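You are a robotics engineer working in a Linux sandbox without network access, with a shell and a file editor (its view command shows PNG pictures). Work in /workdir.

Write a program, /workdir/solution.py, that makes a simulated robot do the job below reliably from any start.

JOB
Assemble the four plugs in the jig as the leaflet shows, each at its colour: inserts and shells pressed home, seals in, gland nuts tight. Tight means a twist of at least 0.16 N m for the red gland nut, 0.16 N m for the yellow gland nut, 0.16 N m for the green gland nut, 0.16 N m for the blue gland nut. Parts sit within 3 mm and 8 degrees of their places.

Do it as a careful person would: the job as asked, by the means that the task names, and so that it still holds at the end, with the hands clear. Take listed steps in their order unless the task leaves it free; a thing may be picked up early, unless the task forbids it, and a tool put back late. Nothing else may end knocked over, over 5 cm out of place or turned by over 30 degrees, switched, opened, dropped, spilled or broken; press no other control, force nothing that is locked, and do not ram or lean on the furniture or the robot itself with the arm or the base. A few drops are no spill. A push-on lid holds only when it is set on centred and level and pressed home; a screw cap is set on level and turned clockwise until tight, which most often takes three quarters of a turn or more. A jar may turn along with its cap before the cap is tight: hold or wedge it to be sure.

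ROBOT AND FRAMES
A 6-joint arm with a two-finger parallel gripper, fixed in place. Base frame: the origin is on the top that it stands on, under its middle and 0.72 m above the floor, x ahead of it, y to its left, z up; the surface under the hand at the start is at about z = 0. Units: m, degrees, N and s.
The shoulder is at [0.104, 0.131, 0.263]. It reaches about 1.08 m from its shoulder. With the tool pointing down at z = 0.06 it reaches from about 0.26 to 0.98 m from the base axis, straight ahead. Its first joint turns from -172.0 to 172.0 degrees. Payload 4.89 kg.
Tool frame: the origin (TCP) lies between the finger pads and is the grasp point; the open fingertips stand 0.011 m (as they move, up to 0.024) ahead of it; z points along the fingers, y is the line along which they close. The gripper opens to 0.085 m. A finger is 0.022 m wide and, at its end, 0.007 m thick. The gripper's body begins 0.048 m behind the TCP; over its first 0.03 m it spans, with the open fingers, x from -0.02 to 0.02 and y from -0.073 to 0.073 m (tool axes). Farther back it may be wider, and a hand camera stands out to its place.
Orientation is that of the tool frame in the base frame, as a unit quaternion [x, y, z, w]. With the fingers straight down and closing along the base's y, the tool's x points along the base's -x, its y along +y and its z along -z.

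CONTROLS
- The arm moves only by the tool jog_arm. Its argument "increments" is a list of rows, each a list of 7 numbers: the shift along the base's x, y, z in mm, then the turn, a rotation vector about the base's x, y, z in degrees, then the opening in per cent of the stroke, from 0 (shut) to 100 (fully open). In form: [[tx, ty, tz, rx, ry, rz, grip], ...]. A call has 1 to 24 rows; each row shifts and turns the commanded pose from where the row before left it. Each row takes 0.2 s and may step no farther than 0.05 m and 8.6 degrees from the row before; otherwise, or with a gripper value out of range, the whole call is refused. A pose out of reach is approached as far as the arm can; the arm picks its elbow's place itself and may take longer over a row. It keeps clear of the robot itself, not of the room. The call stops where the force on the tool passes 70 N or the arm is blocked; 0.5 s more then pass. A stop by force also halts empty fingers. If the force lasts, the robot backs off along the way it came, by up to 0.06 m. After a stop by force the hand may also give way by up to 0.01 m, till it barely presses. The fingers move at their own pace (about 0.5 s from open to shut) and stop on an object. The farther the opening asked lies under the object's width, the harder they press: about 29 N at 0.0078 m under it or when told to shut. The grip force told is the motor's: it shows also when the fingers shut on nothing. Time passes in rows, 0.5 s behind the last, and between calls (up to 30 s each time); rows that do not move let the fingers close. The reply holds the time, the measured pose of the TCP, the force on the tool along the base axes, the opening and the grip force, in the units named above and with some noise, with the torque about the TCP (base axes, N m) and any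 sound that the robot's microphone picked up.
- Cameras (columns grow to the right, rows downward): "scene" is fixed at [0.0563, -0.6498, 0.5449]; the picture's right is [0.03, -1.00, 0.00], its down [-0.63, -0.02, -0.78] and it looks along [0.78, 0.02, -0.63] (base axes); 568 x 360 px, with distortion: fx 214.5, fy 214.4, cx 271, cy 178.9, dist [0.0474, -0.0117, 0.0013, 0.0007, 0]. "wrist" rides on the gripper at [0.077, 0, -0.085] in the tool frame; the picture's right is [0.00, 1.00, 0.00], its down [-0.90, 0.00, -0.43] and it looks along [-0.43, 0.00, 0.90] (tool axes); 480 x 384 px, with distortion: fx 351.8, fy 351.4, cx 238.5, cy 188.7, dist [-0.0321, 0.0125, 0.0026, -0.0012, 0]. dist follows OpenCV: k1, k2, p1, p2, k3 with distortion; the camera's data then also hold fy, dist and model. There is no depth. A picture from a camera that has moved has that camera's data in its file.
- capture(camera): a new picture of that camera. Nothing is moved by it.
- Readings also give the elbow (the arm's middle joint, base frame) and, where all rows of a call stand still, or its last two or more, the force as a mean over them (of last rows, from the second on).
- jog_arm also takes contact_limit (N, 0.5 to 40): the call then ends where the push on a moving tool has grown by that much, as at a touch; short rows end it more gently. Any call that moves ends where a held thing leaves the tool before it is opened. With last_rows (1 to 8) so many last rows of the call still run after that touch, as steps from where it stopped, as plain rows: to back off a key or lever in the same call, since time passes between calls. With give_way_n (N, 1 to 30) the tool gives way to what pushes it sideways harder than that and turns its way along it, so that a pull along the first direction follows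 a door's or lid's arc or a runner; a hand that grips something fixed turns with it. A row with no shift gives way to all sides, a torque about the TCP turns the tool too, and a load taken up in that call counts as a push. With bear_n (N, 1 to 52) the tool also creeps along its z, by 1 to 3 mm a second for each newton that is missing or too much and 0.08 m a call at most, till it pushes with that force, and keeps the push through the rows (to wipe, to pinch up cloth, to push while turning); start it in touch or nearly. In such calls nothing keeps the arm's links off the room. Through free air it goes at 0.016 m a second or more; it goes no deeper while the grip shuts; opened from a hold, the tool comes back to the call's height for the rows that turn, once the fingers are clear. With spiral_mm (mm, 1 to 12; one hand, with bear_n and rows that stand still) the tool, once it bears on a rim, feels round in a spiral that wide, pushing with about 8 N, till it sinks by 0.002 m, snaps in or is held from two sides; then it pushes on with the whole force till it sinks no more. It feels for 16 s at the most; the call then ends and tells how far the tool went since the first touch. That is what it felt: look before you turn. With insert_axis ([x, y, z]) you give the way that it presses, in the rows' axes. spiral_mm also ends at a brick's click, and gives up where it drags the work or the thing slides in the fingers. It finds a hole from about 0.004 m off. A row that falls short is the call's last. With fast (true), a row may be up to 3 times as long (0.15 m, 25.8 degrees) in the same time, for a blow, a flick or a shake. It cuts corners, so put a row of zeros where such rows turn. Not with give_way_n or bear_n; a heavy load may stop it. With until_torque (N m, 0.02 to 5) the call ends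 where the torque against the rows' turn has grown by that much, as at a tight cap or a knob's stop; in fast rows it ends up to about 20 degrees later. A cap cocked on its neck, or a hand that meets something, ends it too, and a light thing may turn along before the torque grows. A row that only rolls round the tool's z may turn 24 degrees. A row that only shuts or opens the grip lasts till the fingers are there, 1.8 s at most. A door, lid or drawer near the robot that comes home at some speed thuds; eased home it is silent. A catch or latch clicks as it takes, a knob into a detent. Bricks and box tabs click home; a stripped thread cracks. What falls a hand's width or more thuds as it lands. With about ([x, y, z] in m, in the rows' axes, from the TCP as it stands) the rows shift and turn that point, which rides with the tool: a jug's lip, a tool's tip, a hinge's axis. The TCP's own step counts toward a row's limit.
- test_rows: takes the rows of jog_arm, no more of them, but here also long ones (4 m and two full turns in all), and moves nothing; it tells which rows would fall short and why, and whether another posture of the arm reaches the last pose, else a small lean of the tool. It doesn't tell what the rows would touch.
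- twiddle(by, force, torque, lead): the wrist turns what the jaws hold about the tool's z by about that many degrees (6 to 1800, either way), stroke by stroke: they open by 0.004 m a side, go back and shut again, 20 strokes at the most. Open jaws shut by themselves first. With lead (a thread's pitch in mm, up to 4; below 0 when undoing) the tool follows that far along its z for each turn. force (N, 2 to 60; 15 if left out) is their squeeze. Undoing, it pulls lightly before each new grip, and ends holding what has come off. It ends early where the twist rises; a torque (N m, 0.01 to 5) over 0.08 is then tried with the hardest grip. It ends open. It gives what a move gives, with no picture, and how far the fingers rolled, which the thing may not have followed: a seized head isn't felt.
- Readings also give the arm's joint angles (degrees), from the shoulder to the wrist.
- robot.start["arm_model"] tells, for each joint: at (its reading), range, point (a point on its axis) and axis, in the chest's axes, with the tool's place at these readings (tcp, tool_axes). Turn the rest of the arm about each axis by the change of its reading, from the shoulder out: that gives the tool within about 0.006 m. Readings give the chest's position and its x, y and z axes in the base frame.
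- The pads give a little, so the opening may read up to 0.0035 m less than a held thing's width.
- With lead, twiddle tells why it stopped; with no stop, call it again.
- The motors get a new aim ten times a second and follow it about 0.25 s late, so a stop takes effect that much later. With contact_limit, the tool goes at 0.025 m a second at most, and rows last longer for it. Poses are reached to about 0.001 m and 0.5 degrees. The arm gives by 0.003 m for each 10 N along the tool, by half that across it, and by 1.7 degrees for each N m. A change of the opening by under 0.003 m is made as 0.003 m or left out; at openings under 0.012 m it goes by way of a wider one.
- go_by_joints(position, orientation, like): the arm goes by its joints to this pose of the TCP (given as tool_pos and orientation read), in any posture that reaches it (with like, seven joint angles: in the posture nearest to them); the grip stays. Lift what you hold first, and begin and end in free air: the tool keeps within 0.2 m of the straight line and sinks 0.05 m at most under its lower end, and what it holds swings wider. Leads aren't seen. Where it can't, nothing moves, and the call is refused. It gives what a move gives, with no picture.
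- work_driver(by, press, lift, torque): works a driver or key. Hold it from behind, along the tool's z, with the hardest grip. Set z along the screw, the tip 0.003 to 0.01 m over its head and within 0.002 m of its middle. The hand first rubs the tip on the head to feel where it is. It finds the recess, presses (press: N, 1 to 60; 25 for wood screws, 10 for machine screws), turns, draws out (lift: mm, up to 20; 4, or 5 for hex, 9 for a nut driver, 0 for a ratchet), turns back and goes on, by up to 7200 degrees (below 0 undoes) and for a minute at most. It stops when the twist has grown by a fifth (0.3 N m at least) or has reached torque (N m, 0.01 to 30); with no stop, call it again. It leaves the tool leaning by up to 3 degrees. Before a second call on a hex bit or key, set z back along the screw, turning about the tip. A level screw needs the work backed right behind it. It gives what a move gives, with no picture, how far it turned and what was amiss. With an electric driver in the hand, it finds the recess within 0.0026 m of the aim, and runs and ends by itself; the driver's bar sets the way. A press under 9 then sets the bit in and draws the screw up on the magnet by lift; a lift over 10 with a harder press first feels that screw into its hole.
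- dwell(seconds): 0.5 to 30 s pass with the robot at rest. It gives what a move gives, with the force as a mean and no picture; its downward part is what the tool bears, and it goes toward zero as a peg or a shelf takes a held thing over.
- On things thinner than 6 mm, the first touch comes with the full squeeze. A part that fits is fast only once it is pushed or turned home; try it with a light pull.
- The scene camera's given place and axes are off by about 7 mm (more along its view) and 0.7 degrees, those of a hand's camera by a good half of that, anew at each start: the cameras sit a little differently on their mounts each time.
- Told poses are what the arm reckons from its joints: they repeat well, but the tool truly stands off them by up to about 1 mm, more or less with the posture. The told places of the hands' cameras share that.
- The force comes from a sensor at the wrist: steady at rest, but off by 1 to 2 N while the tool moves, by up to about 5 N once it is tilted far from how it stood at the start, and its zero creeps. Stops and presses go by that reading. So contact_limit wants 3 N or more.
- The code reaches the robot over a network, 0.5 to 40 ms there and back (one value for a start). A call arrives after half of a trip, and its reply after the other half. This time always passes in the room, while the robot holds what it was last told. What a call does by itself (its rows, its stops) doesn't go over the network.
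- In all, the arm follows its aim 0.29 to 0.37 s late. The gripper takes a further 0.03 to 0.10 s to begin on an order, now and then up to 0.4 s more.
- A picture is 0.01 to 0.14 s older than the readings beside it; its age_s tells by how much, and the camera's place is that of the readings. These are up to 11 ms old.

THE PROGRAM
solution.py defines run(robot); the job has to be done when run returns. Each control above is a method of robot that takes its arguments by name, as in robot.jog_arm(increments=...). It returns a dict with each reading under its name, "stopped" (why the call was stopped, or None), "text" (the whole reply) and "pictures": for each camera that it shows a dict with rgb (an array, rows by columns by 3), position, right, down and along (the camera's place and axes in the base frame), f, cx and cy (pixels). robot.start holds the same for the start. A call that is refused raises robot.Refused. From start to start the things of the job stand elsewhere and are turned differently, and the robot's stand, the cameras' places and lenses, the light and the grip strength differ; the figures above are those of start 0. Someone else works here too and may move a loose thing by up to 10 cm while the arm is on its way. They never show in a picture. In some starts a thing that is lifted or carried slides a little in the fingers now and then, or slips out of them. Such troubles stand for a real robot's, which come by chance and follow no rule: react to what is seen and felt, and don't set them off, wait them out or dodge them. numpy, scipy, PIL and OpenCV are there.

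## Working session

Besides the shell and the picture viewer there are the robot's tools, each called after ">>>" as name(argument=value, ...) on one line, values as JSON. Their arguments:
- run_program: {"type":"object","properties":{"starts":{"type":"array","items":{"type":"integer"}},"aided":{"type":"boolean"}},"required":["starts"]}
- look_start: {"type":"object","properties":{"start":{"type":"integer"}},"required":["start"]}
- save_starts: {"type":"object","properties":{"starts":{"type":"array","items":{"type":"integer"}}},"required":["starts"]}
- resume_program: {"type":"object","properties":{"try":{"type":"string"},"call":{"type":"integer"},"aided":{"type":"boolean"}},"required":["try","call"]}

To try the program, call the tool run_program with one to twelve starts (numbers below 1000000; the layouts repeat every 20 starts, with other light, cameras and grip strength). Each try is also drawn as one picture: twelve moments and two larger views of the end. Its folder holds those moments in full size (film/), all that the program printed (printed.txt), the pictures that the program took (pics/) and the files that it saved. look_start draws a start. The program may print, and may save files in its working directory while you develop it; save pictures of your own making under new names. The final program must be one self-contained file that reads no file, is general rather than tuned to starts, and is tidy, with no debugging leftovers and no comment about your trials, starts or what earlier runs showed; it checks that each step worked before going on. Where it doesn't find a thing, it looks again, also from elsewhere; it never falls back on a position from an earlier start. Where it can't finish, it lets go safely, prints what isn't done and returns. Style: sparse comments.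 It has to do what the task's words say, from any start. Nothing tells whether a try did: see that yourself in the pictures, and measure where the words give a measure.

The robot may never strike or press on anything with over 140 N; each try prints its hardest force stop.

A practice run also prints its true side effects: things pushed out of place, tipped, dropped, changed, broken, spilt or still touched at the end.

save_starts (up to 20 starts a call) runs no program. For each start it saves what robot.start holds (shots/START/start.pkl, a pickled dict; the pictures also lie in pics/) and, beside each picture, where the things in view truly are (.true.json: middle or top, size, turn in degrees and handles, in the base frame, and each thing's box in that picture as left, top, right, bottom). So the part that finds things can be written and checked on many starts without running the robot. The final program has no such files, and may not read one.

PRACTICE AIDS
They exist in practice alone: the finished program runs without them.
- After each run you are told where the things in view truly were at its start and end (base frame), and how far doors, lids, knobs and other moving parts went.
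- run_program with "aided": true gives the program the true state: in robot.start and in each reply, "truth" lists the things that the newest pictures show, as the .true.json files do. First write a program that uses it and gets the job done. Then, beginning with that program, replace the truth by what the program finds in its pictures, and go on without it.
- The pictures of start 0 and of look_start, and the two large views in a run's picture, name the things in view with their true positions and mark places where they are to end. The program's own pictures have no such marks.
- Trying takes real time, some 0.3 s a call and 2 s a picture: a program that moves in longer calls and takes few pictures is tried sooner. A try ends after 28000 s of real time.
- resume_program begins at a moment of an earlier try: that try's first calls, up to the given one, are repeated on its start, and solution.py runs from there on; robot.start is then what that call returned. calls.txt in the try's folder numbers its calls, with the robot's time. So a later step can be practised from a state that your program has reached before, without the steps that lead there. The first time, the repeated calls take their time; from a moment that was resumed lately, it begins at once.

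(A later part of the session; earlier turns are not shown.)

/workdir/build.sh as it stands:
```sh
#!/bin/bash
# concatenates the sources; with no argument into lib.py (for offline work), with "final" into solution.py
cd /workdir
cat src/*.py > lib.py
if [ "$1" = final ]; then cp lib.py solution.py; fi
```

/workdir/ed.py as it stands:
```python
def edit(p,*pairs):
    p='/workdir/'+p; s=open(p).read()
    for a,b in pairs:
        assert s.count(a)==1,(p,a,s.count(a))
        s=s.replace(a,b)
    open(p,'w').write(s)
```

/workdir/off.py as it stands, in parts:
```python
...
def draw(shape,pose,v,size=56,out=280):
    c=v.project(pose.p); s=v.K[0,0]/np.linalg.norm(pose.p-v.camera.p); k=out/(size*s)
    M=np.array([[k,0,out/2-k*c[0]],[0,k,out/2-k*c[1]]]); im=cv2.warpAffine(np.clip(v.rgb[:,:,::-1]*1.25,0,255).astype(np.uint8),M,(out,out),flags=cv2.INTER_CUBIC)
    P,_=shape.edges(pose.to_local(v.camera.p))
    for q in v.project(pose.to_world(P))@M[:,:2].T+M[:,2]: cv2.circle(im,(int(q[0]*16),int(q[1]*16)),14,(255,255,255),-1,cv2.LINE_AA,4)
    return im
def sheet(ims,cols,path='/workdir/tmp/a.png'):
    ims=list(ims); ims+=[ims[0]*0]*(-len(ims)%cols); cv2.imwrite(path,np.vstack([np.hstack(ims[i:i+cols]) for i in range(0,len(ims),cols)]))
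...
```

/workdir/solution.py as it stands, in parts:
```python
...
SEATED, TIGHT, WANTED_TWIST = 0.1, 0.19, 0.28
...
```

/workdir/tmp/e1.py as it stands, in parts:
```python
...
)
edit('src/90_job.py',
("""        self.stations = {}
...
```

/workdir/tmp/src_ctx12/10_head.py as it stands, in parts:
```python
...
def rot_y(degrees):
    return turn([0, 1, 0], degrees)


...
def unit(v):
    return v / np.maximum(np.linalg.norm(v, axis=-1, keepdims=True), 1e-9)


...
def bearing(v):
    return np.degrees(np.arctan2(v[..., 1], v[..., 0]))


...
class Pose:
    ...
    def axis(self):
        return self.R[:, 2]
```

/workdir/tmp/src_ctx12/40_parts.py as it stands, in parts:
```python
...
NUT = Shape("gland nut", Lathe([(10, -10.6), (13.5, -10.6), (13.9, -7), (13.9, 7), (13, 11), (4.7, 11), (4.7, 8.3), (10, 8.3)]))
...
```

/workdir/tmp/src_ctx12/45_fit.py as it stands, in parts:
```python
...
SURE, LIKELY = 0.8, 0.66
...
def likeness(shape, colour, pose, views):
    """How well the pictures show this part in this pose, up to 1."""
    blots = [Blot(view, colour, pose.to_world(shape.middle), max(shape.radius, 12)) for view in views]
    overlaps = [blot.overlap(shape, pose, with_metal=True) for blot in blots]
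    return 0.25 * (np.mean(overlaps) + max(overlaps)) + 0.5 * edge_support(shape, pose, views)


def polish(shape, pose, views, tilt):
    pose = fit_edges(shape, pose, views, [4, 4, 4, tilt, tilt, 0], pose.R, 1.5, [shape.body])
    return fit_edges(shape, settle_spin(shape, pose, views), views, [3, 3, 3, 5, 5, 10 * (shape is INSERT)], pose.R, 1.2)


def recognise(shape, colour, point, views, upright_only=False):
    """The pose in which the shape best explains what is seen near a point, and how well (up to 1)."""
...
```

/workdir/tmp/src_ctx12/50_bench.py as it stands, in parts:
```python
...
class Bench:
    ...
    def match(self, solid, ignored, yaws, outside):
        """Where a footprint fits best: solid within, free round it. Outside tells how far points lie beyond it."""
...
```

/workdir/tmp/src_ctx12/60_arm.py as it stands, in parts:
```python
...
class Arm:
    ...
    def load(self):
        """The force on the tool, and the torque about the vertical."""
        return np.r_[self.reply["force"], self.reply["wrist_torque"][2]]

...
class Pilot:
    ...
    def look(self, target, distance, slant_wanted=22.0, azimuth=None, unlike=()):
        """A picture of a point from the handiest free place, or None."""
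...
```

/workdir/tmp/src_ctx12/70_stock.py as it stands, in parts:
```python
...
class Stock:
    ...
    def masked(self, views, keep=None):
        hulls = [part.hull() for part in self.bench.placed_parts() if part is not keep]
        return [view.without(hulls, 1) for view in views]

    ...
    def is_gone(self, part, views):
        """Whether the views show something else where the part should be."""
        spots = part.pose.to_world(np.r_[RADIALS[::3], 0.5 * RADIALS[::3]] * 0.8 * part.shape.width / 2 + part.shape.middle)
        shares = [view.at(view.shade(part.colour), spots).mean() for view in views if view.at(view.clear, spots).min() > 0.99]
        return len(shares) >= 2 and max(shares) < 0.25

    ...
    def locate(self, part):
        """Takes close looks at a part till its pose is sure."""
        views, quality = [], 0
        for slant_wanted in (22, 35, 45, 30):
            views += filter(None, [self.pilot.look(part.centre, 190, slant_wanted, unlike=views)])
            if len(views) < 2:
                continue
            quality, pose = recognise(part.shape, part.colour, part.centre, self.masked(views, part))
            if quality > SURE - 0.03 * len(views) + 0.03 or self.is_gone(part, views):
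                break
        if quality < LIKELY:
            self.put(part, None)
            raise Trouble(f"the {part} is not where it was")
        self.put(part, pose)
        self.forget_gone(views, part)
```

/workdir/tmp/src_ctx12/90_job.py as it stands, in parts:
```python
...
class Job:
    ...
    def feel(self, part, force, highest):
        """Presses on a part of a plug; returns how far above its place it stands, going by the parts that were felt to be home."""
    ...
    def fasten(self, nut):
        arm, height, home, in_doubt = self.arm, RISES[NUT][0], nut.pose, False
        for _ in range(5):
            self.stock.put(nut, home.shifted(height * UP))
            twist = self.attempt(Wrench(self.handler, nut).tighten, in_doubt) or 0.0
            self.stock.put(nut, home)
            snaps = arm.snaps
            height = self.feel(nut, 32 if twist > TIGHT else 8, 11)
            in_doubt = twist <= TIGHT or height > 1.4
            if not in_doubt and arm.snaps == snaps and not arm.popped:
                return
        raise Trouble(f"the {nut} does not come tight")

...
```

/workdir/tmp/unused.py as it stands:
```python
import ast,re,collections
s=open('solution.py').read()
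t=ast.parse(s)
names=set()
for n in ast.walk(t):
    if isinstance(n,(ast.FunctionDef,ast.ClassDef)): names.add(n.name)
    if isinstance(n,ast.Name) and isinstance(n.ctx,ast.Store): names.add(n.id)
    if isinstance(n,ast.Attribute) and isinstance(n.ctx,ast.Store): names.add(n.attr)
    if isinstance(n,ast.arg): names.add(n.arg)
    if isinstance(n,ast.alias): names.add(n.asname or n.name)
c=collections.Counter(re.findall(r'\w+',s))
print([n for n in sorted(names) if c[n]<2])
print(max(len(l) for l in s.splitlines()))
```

```bash
cd /workdir && cat > tmp/lying2.py <<'E'
from off import *
D=pickle.load(open('tmp/lying.pkl','rb')); ims=[]
for k,(run,ns,colour,p,vs,t) in enumerate(D):
    q,pose=recognise(NUT,colour,p,vs)
    twin=polish(NUT,Pose(pose.R@rot_y(180),pose.p),vs,4)
    print(k,run[5:],ns,colour,'yaw',t['yaw'],'found',round(bearing(pose.axis)),f'q {likeness(NUT,colour,pose,vs):.2f} twin {likeness(NUT,colour,twin,vs):.2f}','view.axis',[round(float(unit(v.camera.p-pose.p)@pose.axis),2) for v in vs])
    if '056_start2009' in run or len(ims)<8: ims+=[draw(NUT,pose,v,50,200) for v in vs[:2]]
sheet(ims,6)
E
python tmp/lying2.py
```

```text
0 055_start2001 (1063, 1066) green yaw 36.0 found -54 q 0.80 twin 0.73 view.axis [0.28, -0.44]
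1 055_start2001 (1256, 1259) green yaw 34.0 found -57 q 0.82 twin 0.80 view.axis [-0.39, 0.1]
2 055_start2001 (1271, 1274) green yaw -145.0 found -56 q 0.85 twin 0.80 view.axis [0.1, -0.51]
3 055_start2001 (1294, 1297) green yaw -90.0 found 180 q 0.86 twin 0.84 view.axis [0.35, -0.17]
4 055_start2001 (1317, 1320) green yaw 0.0 found -90 q 0.85 twin 0.85 view.axis [-0.39, 0.13]
5 055_start2001 (1340, 1343) green yaw -30.0 found -120 q 0.88 twin 0.79 view.axis [0.37, -0.13]
6 055_start2005 (1779, 1782) red yaw 30.0 found -60 q 0.91 twin 0.85 view.axis [-0.0, -0.65]
7 055_start2005 (1941, 1944) red yaw 30.0 found -60 q 0.86 twin 0.79 view.axis [0.37, -0.38]
8 055_start2005 (1956, 1959) red yaw 30.0 found -60 q 0.90 twin 0.85 view.axis [-0.01, -0.65]
9 055_start2005 (1971, 1974) red yaw -150.0 found -60 q 0.92 twin 0.86 view.axis [-0.01, -0.66]
10 055_start215 (879, 882) green yaw 165.0 found -104 q 0.87 twin 0.76 view.axis [-0.2, 0.57]
11 055_start216 (916, 919) blue yaw -70.0 found -160 q 0.91 twin 0.77 view.axis [0.48, 0.87]
12 055_start216 (924, 927) blue yaw -70.0 found -159 q 0.89 twin 0.79 view.axis [0.62, 0.13]
13 055_start216 (932, 935) blue yaw -70.0 found -160 q 0.90 twin 0.77 view.axis [0.49, 0.87]
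14 055_start216 (940, 943) blue yaw -70.0 found -160 q 0.90 twin 0.80 view.axis [0.63, 0.13]
15 055_start216 (948, 951) blue yaw -70.0 found -160 q 0.91 twin 0.78 view.axis [0.49, 0.87]
16 055_start216 (956, 959) blue yaw -70.0 found -160 q 0.89 twin 0.80 view.axis [0.62, 0.13]
17 055_start216 (964, 967) blue yaw -70.0 found -160 q 0.91 twin 0.78 view.axis [0.48, 0.87]
18 056_start2001 (1437, 1440) green yaw -169.0 found 101 q 0.87 twin 0.81 view.axis [-0.31, 0.0]
19 056_start2001 (1640, 1643) blue yaw 92.0 found -178 q 0.87 twin 0.84 view.axis [-0.37, 0.12]
20 056_start2003 (921, 924) red yaw 90.0 found 179 q 0.90 twin 0.81 view.axis [0.34, 0.16]
21 056_start2005 (1136, 1139) yellow yaw -126.0 found 143 q 0.92 twin 0.86 view.axis [0.04, -0.64]
22 056_start2005 (1149, 1152) yellow yaw -126.0 found 143 q 0.92 twin 0.84 view.axis [0.05, 0.66]
23 056_start2006 (750, 753) yellow yaw -15.0 found -105 q 0.93 twin 0.86 view.axis [-0.37, 0.26]
24 056_start2006 (897, 900) green yaw -60.0 found -149 q 0.90 twin 0.77 view.axis [0.36, 0.75]
25 056_start2006 (909, 912) green yaw -60.0 found -149 q 0.87 twin 0.78 view.axis [0.39, 0.01]
26 056_start2006 (922, 925) green yaw 122.0 found -148 q 0.91 twin 0.77 view.axis [0.27, 0.6]
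27 056_start2006 (1084, 1087) blue yaw -134.0 found -44 q 0.86 twin 0.79 view.axis [-0.26, 0.47]
28 056_start2009 (1199, 1202) green yaw 72.0 found -18 q 0.89 twin 0.89 view.axis [0.31, -0.08]
29 056_start2009 (1249, 1252) green yaw 108.0 found -162 q 0.89 twin 0.87 view.axis [0.28, 0.07]
30 056_start2009 (1381, 1384) green yaw -130.0 found 140 q 0.87 twin 0.87 view.axis [0.31, 0.01]
31 056_start2009 (1428, 1431) green yaw 130.0 found 40 q 0.92 twin 0.83 view.axis [0.54, 0.09]
32 056_start2017 (1555, 1558) red yaw 76.0 found 166 q 0.87 twin 0.80 view.axis [0.17, -0.53]
33 056_start2017 (1568, 1571) red yaw 76.0 found 166 q 0.85 twin 0.78 view.axis [-0.39, 0.24]
34 056_start2017 (1580, 1584) red yaw 113.0 found -157 q 0.90 twin 0.83 view.axis [0.03, -0.56]
```

View /workdir/tmp/a.png

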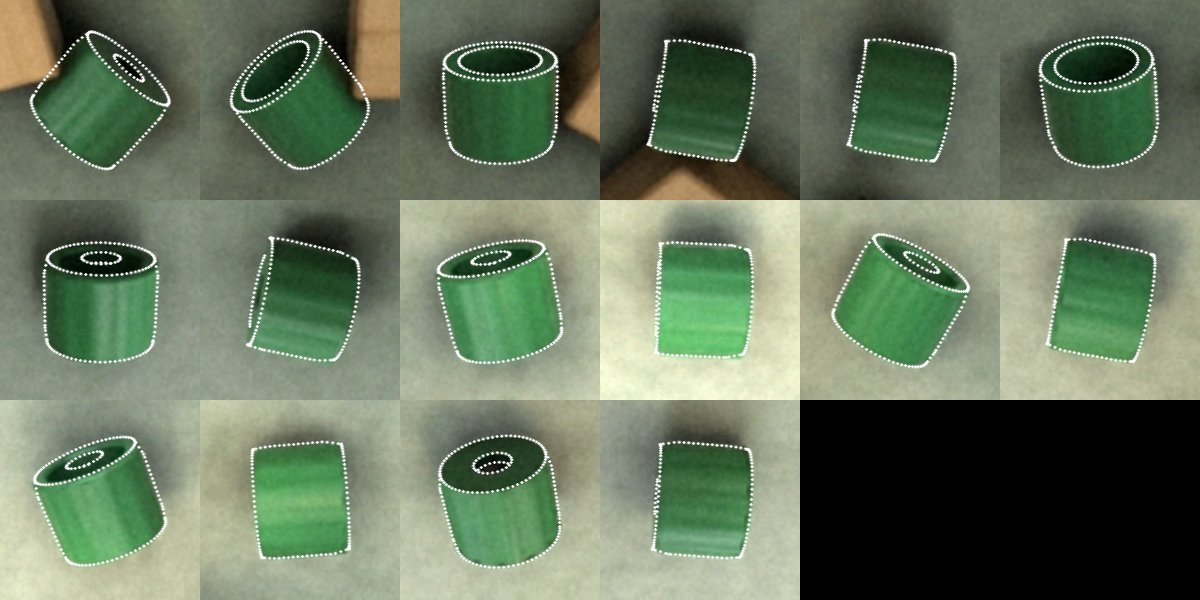

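```bash
cd /workdir && rm tmp/lying.pkl && python - <<'E'
from ed import edit
edit('src/70_stock.py',
('''        views, quality = [], 0
        for slant_wanted in (22, 35, 45, 30):
            views += filter(None, [self.pilot.look(part.centre, 190, slant_wanted, unlike=views)])
            if len(views) < 2:
                continue
            quality, pose = recognise(part.shape, part.colour, part.centre, self.masked(views, part))
            if quality > SURE - 0.03 * len(views) + 0.03 or self.is_gone(part, views):
                break
''','''        views, quality, azimuth = [], 0, None
        for slant_wanted in (22, 35, 45, 30):
            views += filter(None, [self.pilot.look(part.centre, 190, slant_wanted, azimuth, views)])
            if len(views) < 2:
                continue
            quality, pose = recognise(part.shape, part.colour, part.centre, self.masked(views, part))
            if part.shape is NUT and quality > LIKELY and all(abs(pose.axis @ unit(view.camera.p - pose.p)) < 0.55 for view in views):
                # Only a look at its end tells which way round a lying nut is.
                azimuth = bearing(pose.axis) + 180 * (pose.axis[:2] @ pose.p[:2] < 0)
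            elif quality > SURE - 0.03 * len(views) + 0.03 or self.is_gone(part, views):
                break
'''))
E
./build.sh; n=$(grep -n "stopped.*force\|70 N" runs/056_start217/log.txt | head -1 | cut -d: -f1); sed -n "$((n-32)),$((n+14))p" runs/056_start217/log.txt | cut -c1-230
```

```text
72 t=117 go_ 0  [ 382.7 -103.3  125.9] F [-0.9, -1.0, 0.2] T [0.14, -0.12, 0.02] gap 85.2 0.0 j6 4.1 
73 capture locate
75 t=122 jog 14  [381.3 -91.7 125.7] F [0.1, -0.9, -0.2] T [0.13, 0.03, 0.0] gap 85.2 0.0 j6 119.0 
76 capture locate
== located red insert <375.4 -95.3 26.8 tilt 0.6 x@167> err [-0.6 -0.3 -0.2] true tilt 0 dyaw 0.4
>> reach red insert . call 76
78 t=125 jog 4  [376.1 -95.3  80.6] F [0.6, -0.4, 0.8] T [0.07, 0.09, 0.03] gap 42.8 0.0 j6 122.2 
<< reach <375.7 -95.2 53.5 tilt 179.4 x@17>
80 capture reach
>> has_moved red insert . call 80
== hover red insert 0.83 err [-0.6 -0.3 -0.2] true tilt 0 dyaw 0.4
<< has_moved False
>> pick red insert <375.7 -95.2 53.5 tilt 179.4 x@17> call 80
81 t=127 jog 3 {'contact_limit': 6} [375.9 -96.   53.1] F [1.0, 0.8, -0.3] T [-0.13, 0.14, 0.0] gap 42.8 0.1 j6 122.1 
82 t=129 jog 2  [375.9 -96.   53.1] F [1.1, 0.5, 0.2] T [-0.09, 0.15, 0.0] gap 30.7 31.5 j6 122.1 
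83 t=130 jog 3  [375.4 -95.4  80.1] F [1.0, -0.5, -0.4] T [0.07, 0.14, -0.01] gap 30.7 31.6 j6 122.1 
>> carry . call 83
>> check_hold call 83
84 capture check_hold
== in hand [-0.2 -0.  26.5] lean -0.3 0.7 err [-0.1  0.4 -0.4] true tilt 0 dyaw 0.3
<< check_hold 0.37
86 t=135 jog 8  [ 579.3 -212.    87.3] F [0.8, -0.2, 0.2] T [0.02, 0.12, 0.01] gap 30.7 31.1 j6 158.2 
>> check_hold call 87
88 capture check_hold
== in hand [-0.2 -0.1 26.6] lean -0.5 0.68 err [-0.9  0.2 -0.3] true tilt 1 dyaw 0.5
<< check_hold 0.14
<< carry (<579.0 -211.8 30.0 tilt 0.0 x@135>, True)
>> fit <579.0 -211.8 30.0 tilt 0.0 x@135> call 88
89 t=138 jog 1  [ 579.4 -211.9   82.8] F [0.0, -0.7, 0.3] T [0.09, -0.01, 0.02] gap 30.7 31.4 j6 158.7 
90 t=139 jog 1 {'contact_limit': 5} [ 579.2 -211.9   82.1] F [-0.2, -0.6, 0.1] T [0.05, -0.02, 0.02] gap 30.7 31.1 j6 158.7 
91 t=140 jog 1 {'contact_limit': 5} [ 579.4 -211.8   78.9] F [-0.2, -0.6, 0.2] T [0.09, -0.03, 0.02] gap 30.7 31.6 j6 158.7 
92 t=141 jog 1 {'contact_limit': 5} [ 579.5 -212.1   77.5] F [0.8, -0.7, -0.3] T [0.1, 0.11, 0.03] gap 30.7 31.5 j6 158.7 
93 t=142 jog 7 {'contact_limit': 4} [ 579.1 -211.6   72.2] F [0.0, -0.3, -0.3] T [0.07, 0.15, -0.01] gap 30.7 31.7 j6 158.7 stopped in row 4: the force on the tool changed by as much as was asked; the commanded pose now lies on th
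>> feed . 56.63 call 93
94 t=143 jog 1  [ 579.1 -211.8   70. ] F [-0.6, 0.4, 0.4] T [-0.01, 0.05, 0.0] gap 30.7 31.3 j6 158.7 
95 t=144 jog 1  [ 578.9 -211.8   68.2] F [-0.3, 0.1, -0.4] T [-0.02, 0.01, 0.01] gap 30.7 31.5 j6 158.7 
96 t=145 jog 1  [ 578.9 -211.6   66.2] F [-0.2, -0.7, -0.4] T [0.12, 0.06, 0.0] gap 30.7 31.2 j6 158.7 
97 t=146 jog 1  [ 578.8 -211.5   63.9] F [0.3, -0.3, 0.0] T [0.07, 0.13, 0.03] gap 30.7 31.3 j6 158.7 
98 t=146 jog 1  [ 579.  -211.6   61.8] F [0.2, 0.2, 0.2] T [-0.01, 0.05, 0.02] gap 30.7 32.0 j6 158.7 
99 t=147 jog 1  [ 578.6 -211.1   60.2] F [1.8, -2.1, 0.5] T [0.0, -0.05, 0.02] gap 30.7 31.0 j6 158.7 
100 t=148 jog 1  [ 578.7 -211.1   56.9] F [0.6, -1.6, 0.6] T [0.07, -0.05, 0.02] gap 30.7 31.2 j6 158.7 
101 t=149 jog 1  [ 578.7 -211.4   56.5] F [1.0, 2.0, 4.7] T [0.03, -0.08, 0.03] gap 30.7 31.2 j6 158.6 
102 t=150 jog 1  [ 578.8 -211.4   56.5] F [-0.9, 0.6, 5.3] T [0.01, -0.01, 0.01] gap 30.7 31.7 j6 158.7 
103 t=151 jog 1  [ 578.7 -211.2   56.5] F [0.1, -1.0, 5.0] T [0.0, -0.08, 0.01] gap 30.7 31.2 j6 158.7 
<< feed True
>> push . 26 call 103
104 t=152 jog 1  [ 578.8 -211.2   56.3] F [-1.4, 0.2, 12.5] T [-0.02, -0.05, 0.0] gap 30.7 31.6 j6 158.8 
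```

```bash
cd /workdir && grep -n "stopped" runs/056_start217/log.txt | grep -v "changed by as much\|torque" | cut -c1-330; n=$(grep -n "stopped" runs/056_start217/log.txt | grep -v "changed by as much\|torque\|held thing" | head -1 | cut -d: -f1); sed -n "$((n-28)),$((n+12))p" runs/056_start217/log.txt | cut -c1-200
```

```text
534:386 t=468 jog 11  [ 780.6 -284.1  130.1] F [0.8, -0.8, -0.5] T [0.12, 0.14, 0.02] gap 3.2 0.1 j6 -2.2 stopped in row 5: the held thing left the tool; the commanded pose is now the measured one
535:!! carry the arm was stopped on its way: stopped in row 5: the held thing left the tool; the commanded pose is now the measured one
536:!! move_on the arm was stopped on its way: stopped in row 5: the held thing left the tool; the commanded pose is now the measured one
537:!! install the arm was stopped on its way: stopped in row 5: the held thing left the tool; the commanded pose is now the measured one
538:PRINT Trouble: the arm was stopped on its way: stopped in row 5: the held thing left the tool; the commanded pose is now the measured one.
1355:979 t=1200 jog 1  [ 685.  -317.   111.3] F [-0.2, 0.1, 1.6] T [0.06, 0.09, 0.01] gap 0.0 22.2 j6 -53.1 heard: pop / stops so far: 1, the hardest at 70 N / stopped in row 1: the force on the tool passed its limit at 70 N (the readings are from after the stop); the commanded pose is now the measured one
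956 t=1172 jog 6 {'until_torque': 0.1} [ 683.8 -316.3   96.6] F [-0.2, -0.9, -0.2] T [0.14, 0.02, 0.04] gap 27.6 18.7 j6 164.8 
957 t=1173 jog 2  [ 683.8 -316.3   96.6] F [-0.1, -0.9, 0.2] T [0.15, 0.01, 0.01] gap 37.9 0.0 j6 164.8 
958 t=1177 jog 17  [ 683.9 -316.1   96.1] F [-0.1, -0.2, 0.1] T [0.02, 0.01, 0.01] gap 37.9 0.1 j6 -165.1 
959 t=1179 jog 2  [ 683.9 -316.1   96.8] F [0.3, 0.1, 0.0] T [-0.02, 0.09, 0.0] gap 27.6 18.8 j6 -165.1 
960 t=1181 jog 6 {'until_torque': 0.1} [ 684.  -316.1   96.2] F [0.8, 1.0, 0.2] T [-0.13, 0.13, -0.09] gap 27.6 18.5 j6 -62.0 stopped in row 6: the torque grew by the amount asked; the commanded pose 
<< run_down True
>> wring call 960
961 t=1182 jog 2  [ 684.  -316.1   96.2] F [0.8, 0.8, 0.3] T [-0.12, 0.11, -0.02] gap 27.6 30.9 j6 -62.6 
962 t=1183 jog 1  [ 684.  -316.1   96.2] F [0.7, -0.6, 0.2] T [0.06, 0.08, 0.1] gap 27.6 30.7 j6 -58.6 
963 t=1184 jog 1  [ 684.  -316.1   96.2] F [0.0, -0.3, 0.4] T [0.04, 0.06, 0.16] gap 27.6 31.0 j6 -54.9 
964 t=1185 jog 1  [ 684.  -316.1   96.1] F [1.0, 0.1, 0.7] T [-0.03, 0.22, 0.18] gap 27.6 30.9 j6 -53.0 
965 t=1186 jog 1  [ 684.  -316.1   96.1] F [0.5, -0.2, 1.7] T [-0.01, 0.11, 0.23] gap 27.6 30.6 j6 -50.6 
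966 t=1186 jog 1  [ 684.1 -316.2   96.1] F [0.7, 0.1, 0.0] T [-0.09, 0.14, 0.34] gap 27.6 30.9 j6 -49.1 
<< wring 0.33
967 t=1188 jog 2  [ 684.1 -315.9   96. ] F [0.4, 0.1, -0.3] T [-0.02, 0.07, 0.02] gap 37.6 0.1 j6 -48.5 
968 t=1189 jog 3  [ 683.8 -315.7  124.8] F [0.5, -0.5, 0.0] T [0.06, 0.11, -0.03] gap 37.6 0.1 j6 -48.5 
<< tighten 0.33
>> press green gland nut 32 call 968
970 t=1190 jog 2  [ 683.4 -315.6  136.8] F [-0.6, 0.2, 0.3] T [-0.02, -0.06, 0.0] gap 0.0 25.6 j6 -53.2 
971 t=1191 go_ 0  [ 683.5 -315.6  136.8] F [-0.3, 0.2, 0.2] T [-0.02, -0.02, 0.01] gap 0.0 26.0 j6 -53.2 
972 t=1192 jog 2  [ 683.5 -315.7  136.8] F [-0.1, 0.4, 0.1] T [-0.05, 0.02, 0.01] gap 0.0 25.4 j6 -53.2 
973 t=1195 jog 10 {'contact_limit': 4} [ 684.7 -316.4  111.7] F [1.3, -0.5, 1.0] T [0.08, 0.17, 0.02] gap 0.0 22.3 j6 -53.2 stopped in row 10: the force on the tool changed by as much as was asked; th
>> push . 32 call 973
974 t=1196 jog 1  [ 684.9 -316.5  111.5] F [0.6, 0.1, 4.3] T [0.06, 0.17, 0.02] gap 0.0 22.3 j6 -53.2 
975 t=1197 jog 1  [ 685.  -316.6  111.4] F [-0.6, 1.6, 8.9] T [0.03, 0.27, 0.01] gap 0.0 22.1 j6 -53.2 
976 t=1198 jog 1  [ 685.  -316.5  111.3] F [0.0, 0.0, 11.9] T [0.1, 0.22, 0.02] gap 0.0 21.7 j6 -53.2 
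977 t=1199 jog 1  [ 685.1 -316.6  111.2] F [-1.1, 1.2, 16.8] T [0.04, 0.25, 0.02] gap 0.0 21.6 j6 -53.1 
978 t=1200 jog 1  [ 684.9 -316.6  111. ] F [-2.3, 1.4, 21.1] T [0.15, 0.3, 0.01] gap 0.0 21.8 j6 -53.1 
979 t=1200 jog 1  [ 685.  -317.   111.3] F [-0.2, 0.1, 1.6] T [0.06, 0.09, 0.01] gap 0.0 22.2 j6 -53.1 heard: pop / stops so far: 1, the hardest at 70 N / stopped in row 1: the force on the tool passe
980 t=1201 jog 1  [ 685.1 -316.9  111.1] F [0.0, -0.3, 6.3] T [-0.02, -0.04, 0.03] gap 0.0 22.5 j6 -53.1 heard: snap / stops so far: 1, the hardest at 70 N
981 t=1202 jog 2  [ 684.4 -316.   111.2] F [1.9, -1.0, 2.4] T [-0.01, 0.13, 0.05] gap 0.0 21.5 j6 -53.3 stops so far: 1, the hardest at 70 N
982 t=1204 jog 2  [ 683.9 -315.6  135.6] F [0.8, -0.6, -0.3] T [0.11, 0.14, 0.01] gap 0.0 25.6 j6 -53.3 stops so far: 1, the hardest at 70 N
<< press -0.56
>> tighten False call 982
984 t=1208 jog 15  [ 684.4 -315.9  122.3] F [1.0, -0.9, -0.5] T [0.13, 0.17, 0.06] gap 37.9 0.0 j6 -165.1 stops so far: 1, the hardest at 70 N
985 t=1208 go_ 0  [ 684.3 -315.8  123.1] F [0.9, -0.6, -0.1] T [0.1, 0.15, 0.04] gap 37.9 0.0 j6 -165.0 stops so far: 1, the hardest at 70 N
986 t=1210 jog 3 {'contact_limit': 5} [ 684.  -316.1   95.3] F [1.0, -0.3, 1.1] T [0.05, 0.17, 0.04] gap 37.9 0.0 j6 -165.1 stops so far: 1, the hardest at 70 N
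>> run_down call 986
987 t=1211 jog 2  [ 684.1 -316.    95.4] F [1.3, 0.0, 2.7] T [0.0, 0.19, 0.05] gap 28.1 19.0 j6 -165.1 stops so far: 1, the hardest at 70 N
988 t=1212 jog 6 {'until_torque': 0.1} [ 684.2 -316.    95.3] F [-0.1, 0.3, 0.3] T [-0.02, 0.0, -0.14] gap 28.1 19.5 j6 -163.7 stops so far: 1, the hardest at 70 N / stopped in row 2: the torque grew 
<< run_down True
```

```bash
cd /workdir && for f in runs/0[3-5]*/log.txt; do h=$(grep -o "the hardest at [0-9]* N" $f | tail -1); [ -n "$h" ] && echo "$f $h $(grep -B400 -m1 'the hardest at' $f | grep '^>>' | tail -2 | tr '\n' ' ')"; done; python - <<'E'
import glob,re,collections
c=collections.Counter(); H=[]
for f in glob.glob('/workdir/runs/0[45][3-6]_*/log.txt'):
    L=open(f).read().split('\n')
    for i,l in enumerate(L):
        if re.match(r'>> press \w+ gland nut 32',l):
            j=i
            while not L[j].startswith(('<< press','!! press')): j+=1
            s=tuple(x for l in L[i:j] for m in re.findall('heard: ([a-z, ]*)',l) for x in re.findall('snap|pop',m)); c[s]+=1
            if s: print(f[14:],i,s,L[j])
            elif L[j].startswith('<<'): H.append(float(L[j].split()[-1]))
print(c); import numpy as np; print(np.percentile(H,[0,1,10,50,90,99,100]))
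E
```

```text
runs/031_start20/log.txt the hardest at 70 N 
runs/049_start12/log.txt the hardest at 82 N >> carry . call 361 >> check_hold call 361 
runs/056_start217/log.txt the hardest at 70 N >> press green gland nut 32 call 968 >> push . 32 call 973 
056_start216/log.txt 999 ('snap',) << press -0.97
055_start211/log.txt 1155 ('snap',) << press -0.93
055_start211/log.txt 1332 ('snap',) << press -0.83
043_start1041/log.txt 1362 ('snap',) << press -1.48
056_start217/log.txt 1343 ('pop', 'snap') << press -0.56
Counter({(): 120, ('snap',): 4, ('pop', 'snap'): 1})
[-1.91   -1.8487 -1.501  -0.885  -0.269   0.1668  0.28  ]
```

```bash
cd /workdir && for x in 056_start216:999 055_start211:1155 055_start211:1332 043_start1041:1362; do f=runs/${x%:*}/log.txt; n=${x#*:}; echo "== $x"; sed -n "$((n-45)),$((n+14))p" $f | grep -E "heard|^>>|^<<" | cut -c1-150; done; grep -B12 -A3 -m1 "hardest at" runs/031_start20/log.txt | cut -c1-220
```

```text
== 056_start216:999
<< run_down True
>> wring call 673
691 t=851 jog 1  [ 579.  -211.2   97. ] F [-0.5, -0.5, 0.2] T [0.12, -0.03, 0.18] gap 27.3 27.1 j6 -22.1 heard: pop
<< wring 0.31
<< tighten 0.31
>> press red gland nut 32 call 703
>> push . 32 call 708
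712 t=873 jog 1  [ 578.8 -211.1  110.6] F [-1.1, 1.0, 17.6] T [0.11, 0.06, 0.03] gap 0.0 19.5 j6 9.0 heard: snap
<< press -0.97
>> tighten False call 714
== 055_start211:1155
<< run_down True
>> wring call 800
837 t=977 jog 1  [ 442.8 -210.1   97.6] F [0.8, 0.0, 4.0] T [0.02, -0.06, 0.04] gap 28.1 24.3 j6 15.3 heard: pop
<< wring 0.24
<< tighten 0.24
>> press green gland nut 32 call 842
>> push . 32 call 847
851 t=991 jog 1  [ 443.5 -209.2  110.4] F [-2.1, 1.4, 20.2] T [0.11, 0.08, 0.05] gap 0.0 19.8 j6 13.5 heard: snap
<< press -0.93
>> tighten False call 853
== 055_start211:1332
<< run_down True
>> wring call 944
970 t=1136 jog 1  [ 369.7 -210.    96.7] F [0.1, -1.4, 2.2] T [-0.04, 0.0, 0.02] gap 27.3 22.7 j6 16.2 heard: pop
<< wring 0.27
<< tighten 0.27
>> press blue gland nut 32 call 986
>> push . 32 call 991
995 t=1160 jog 1  [ 369.6 -210.7  110.7] F [0.3, 1.4, 18.4] T [0.28, 0.09, 0.03] gap 0.0 20.2 j6 34.2 heard: snap
<< press -0.83
>> tighten False call 997
== 043_start1041:1362
<< run_down True
>> wring call 935
974 t=1182 jog 1  [ 442.5 -210.3   96.8] F [2.2, -0.5, 2.3] T [0.05, 0.13, 0.0] gap 26.7 26.2 j6 21.2 heard: pop
<< wring 0.22
<< tighten 0.22
>> press green gland nut 32 call 977
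>> push . 32 call 982
986 t=1194 jog 1  [ 442.6 -210.1  110.1] F [-0.2, 2.2, 19.1] T [0.22, 0.22, 0.01] gap 0.0 18.3 j6 13.1 heard: snap
<< press -1.48
>> tighten False call 988
116 t=1083 jog 1  [ 736.3 -369.    84.6] F [-2.2, 0.3, 26.6] T [0.18, 0.22, 0.0] gap 27.5 17.7 j6 -164.8 
117 t=1084 jog 2  [ 736.4 -369.1   84.7] F [-2.2, 1.4, 10.5] T [0.05, 0.11, 0.02] gap 27.5 17.5 j6 -164.9 
118 t=1086 jog 2  [ 736.3 -369.1   84.7] F [0.7, -0.4, -0.6] T [0.05, 0.08, 0.01] gap 38.0 0.1 j6 -164.8 
119 t=1087 jog 2  [ 735.8 -368.5   97.9] F [0.2, 0.3, -1.2] T [-0.06, 0.02, 0.0] gap 38.0 0.1 j6 -164.9 
120 t=1088 jog 2  [ 736.  -368.5   98.4] F [0.5, 0.0, -1.2] T [0.01, 0.02, 0.0] gap 27.5 17.4 j6 -164.9 
121 t=1089 jog 2  [ 735.4 -369.3   98.1] F [1.4, 2.2, -1.1] T [0.15, -0.06, 0.02] gap 27.5 18.2 j6 -165.0 
122 t=1090 jog 2  [ 735.6 -369.1   98.1] F [1.1, 1.0, -1.3] T [0.09, -0.02, 0.02] gap 27.5 17.5 j6 -165.0 
123 t=1092 jog 2  [ 735.5 -369.1   98. ] F [0.5, 0.1, -1.4] T [-0.01, 0.06, 0.0] gap 38.0 0.1 j6 -165.0 
----- 6
124 t=1093 jog 2  [ 735.5 -369.1   98. ] F [0.4, -0.1, -1.4] T [0.02, 0.05, 0.0] gap 31.1 0.1 j6 -165.0 
125 t=1094 jog 1 {'contact_limit': 5} [ 735.9 -369.3   89.5] F [0.3, 0.1, -0.3] T [-0.03, 0.02, 0.02] gap 31.1 0.0 j6 -165.0 
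126 t=1096 jog 4 {'contact_limit': 4} [ 736.2 -369.1   83. ] F [0.6, -0.2, 0.5] T [0.04, 0.07, 0.02] gap 31.1 0.5 j6 -165.0 stopped in row 4: the force on the tool changed by as much as was asked; the commanded pose now 
127 t=1096 jog 2  [ 736.6 -369.2   85.1] F [0.4, 1.0, 2.5] T [-0.05, 0.12, 0.01] gap 27.5 18.0 j6 -164.9 heard: pop / stops so far: 1, the hardest at 70 N / stopped in row 1: the force on the tool passed its limit at 70 
128 t=1097 jog 1  [ 736.6 -369.2   85.1] F [-0.8, 1.7, 6.1] T [-0.03, 0.14, 0.01] gap 27.5 18.0 j6 -164.9 stops so far: 1, the hardest at 70 N
129 t=1098 jog 1  [ 736.6 -369.2   85.1] F [1.2, 0.8, 9.5] T [0.03, 0.17, 0.01] gap 27.5 17.6 j6 -164.9 stops so far: 1, the hardest at 70 N
130 t=1099 jog 1  [ 736.6 -369.1   85.1] F [-0.7, -0.6, 13.2] T [0.05, 0.21, 0.02] gap 27.5 18.3 j6 -164.9 stops so far: 1, the hardest at 70 N
```

```bash
cd /workdir && python - <<'E'
from ed import edit
edit('src/90_job.py',('self.feel(nut, 32 if twist > TIGHT else 8, 11)','self.feel(nut, 22 if twist > TIGHT else 8, 11)'))
E
./build.sh final && python tmp/unused.py; python -c "import solution" && cp solution.py tmp/final_v4.py; wc solution.py
```

```text
['__matmul__', '__str__', 'run']
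152
 1947 11610 97881 solution.py
```

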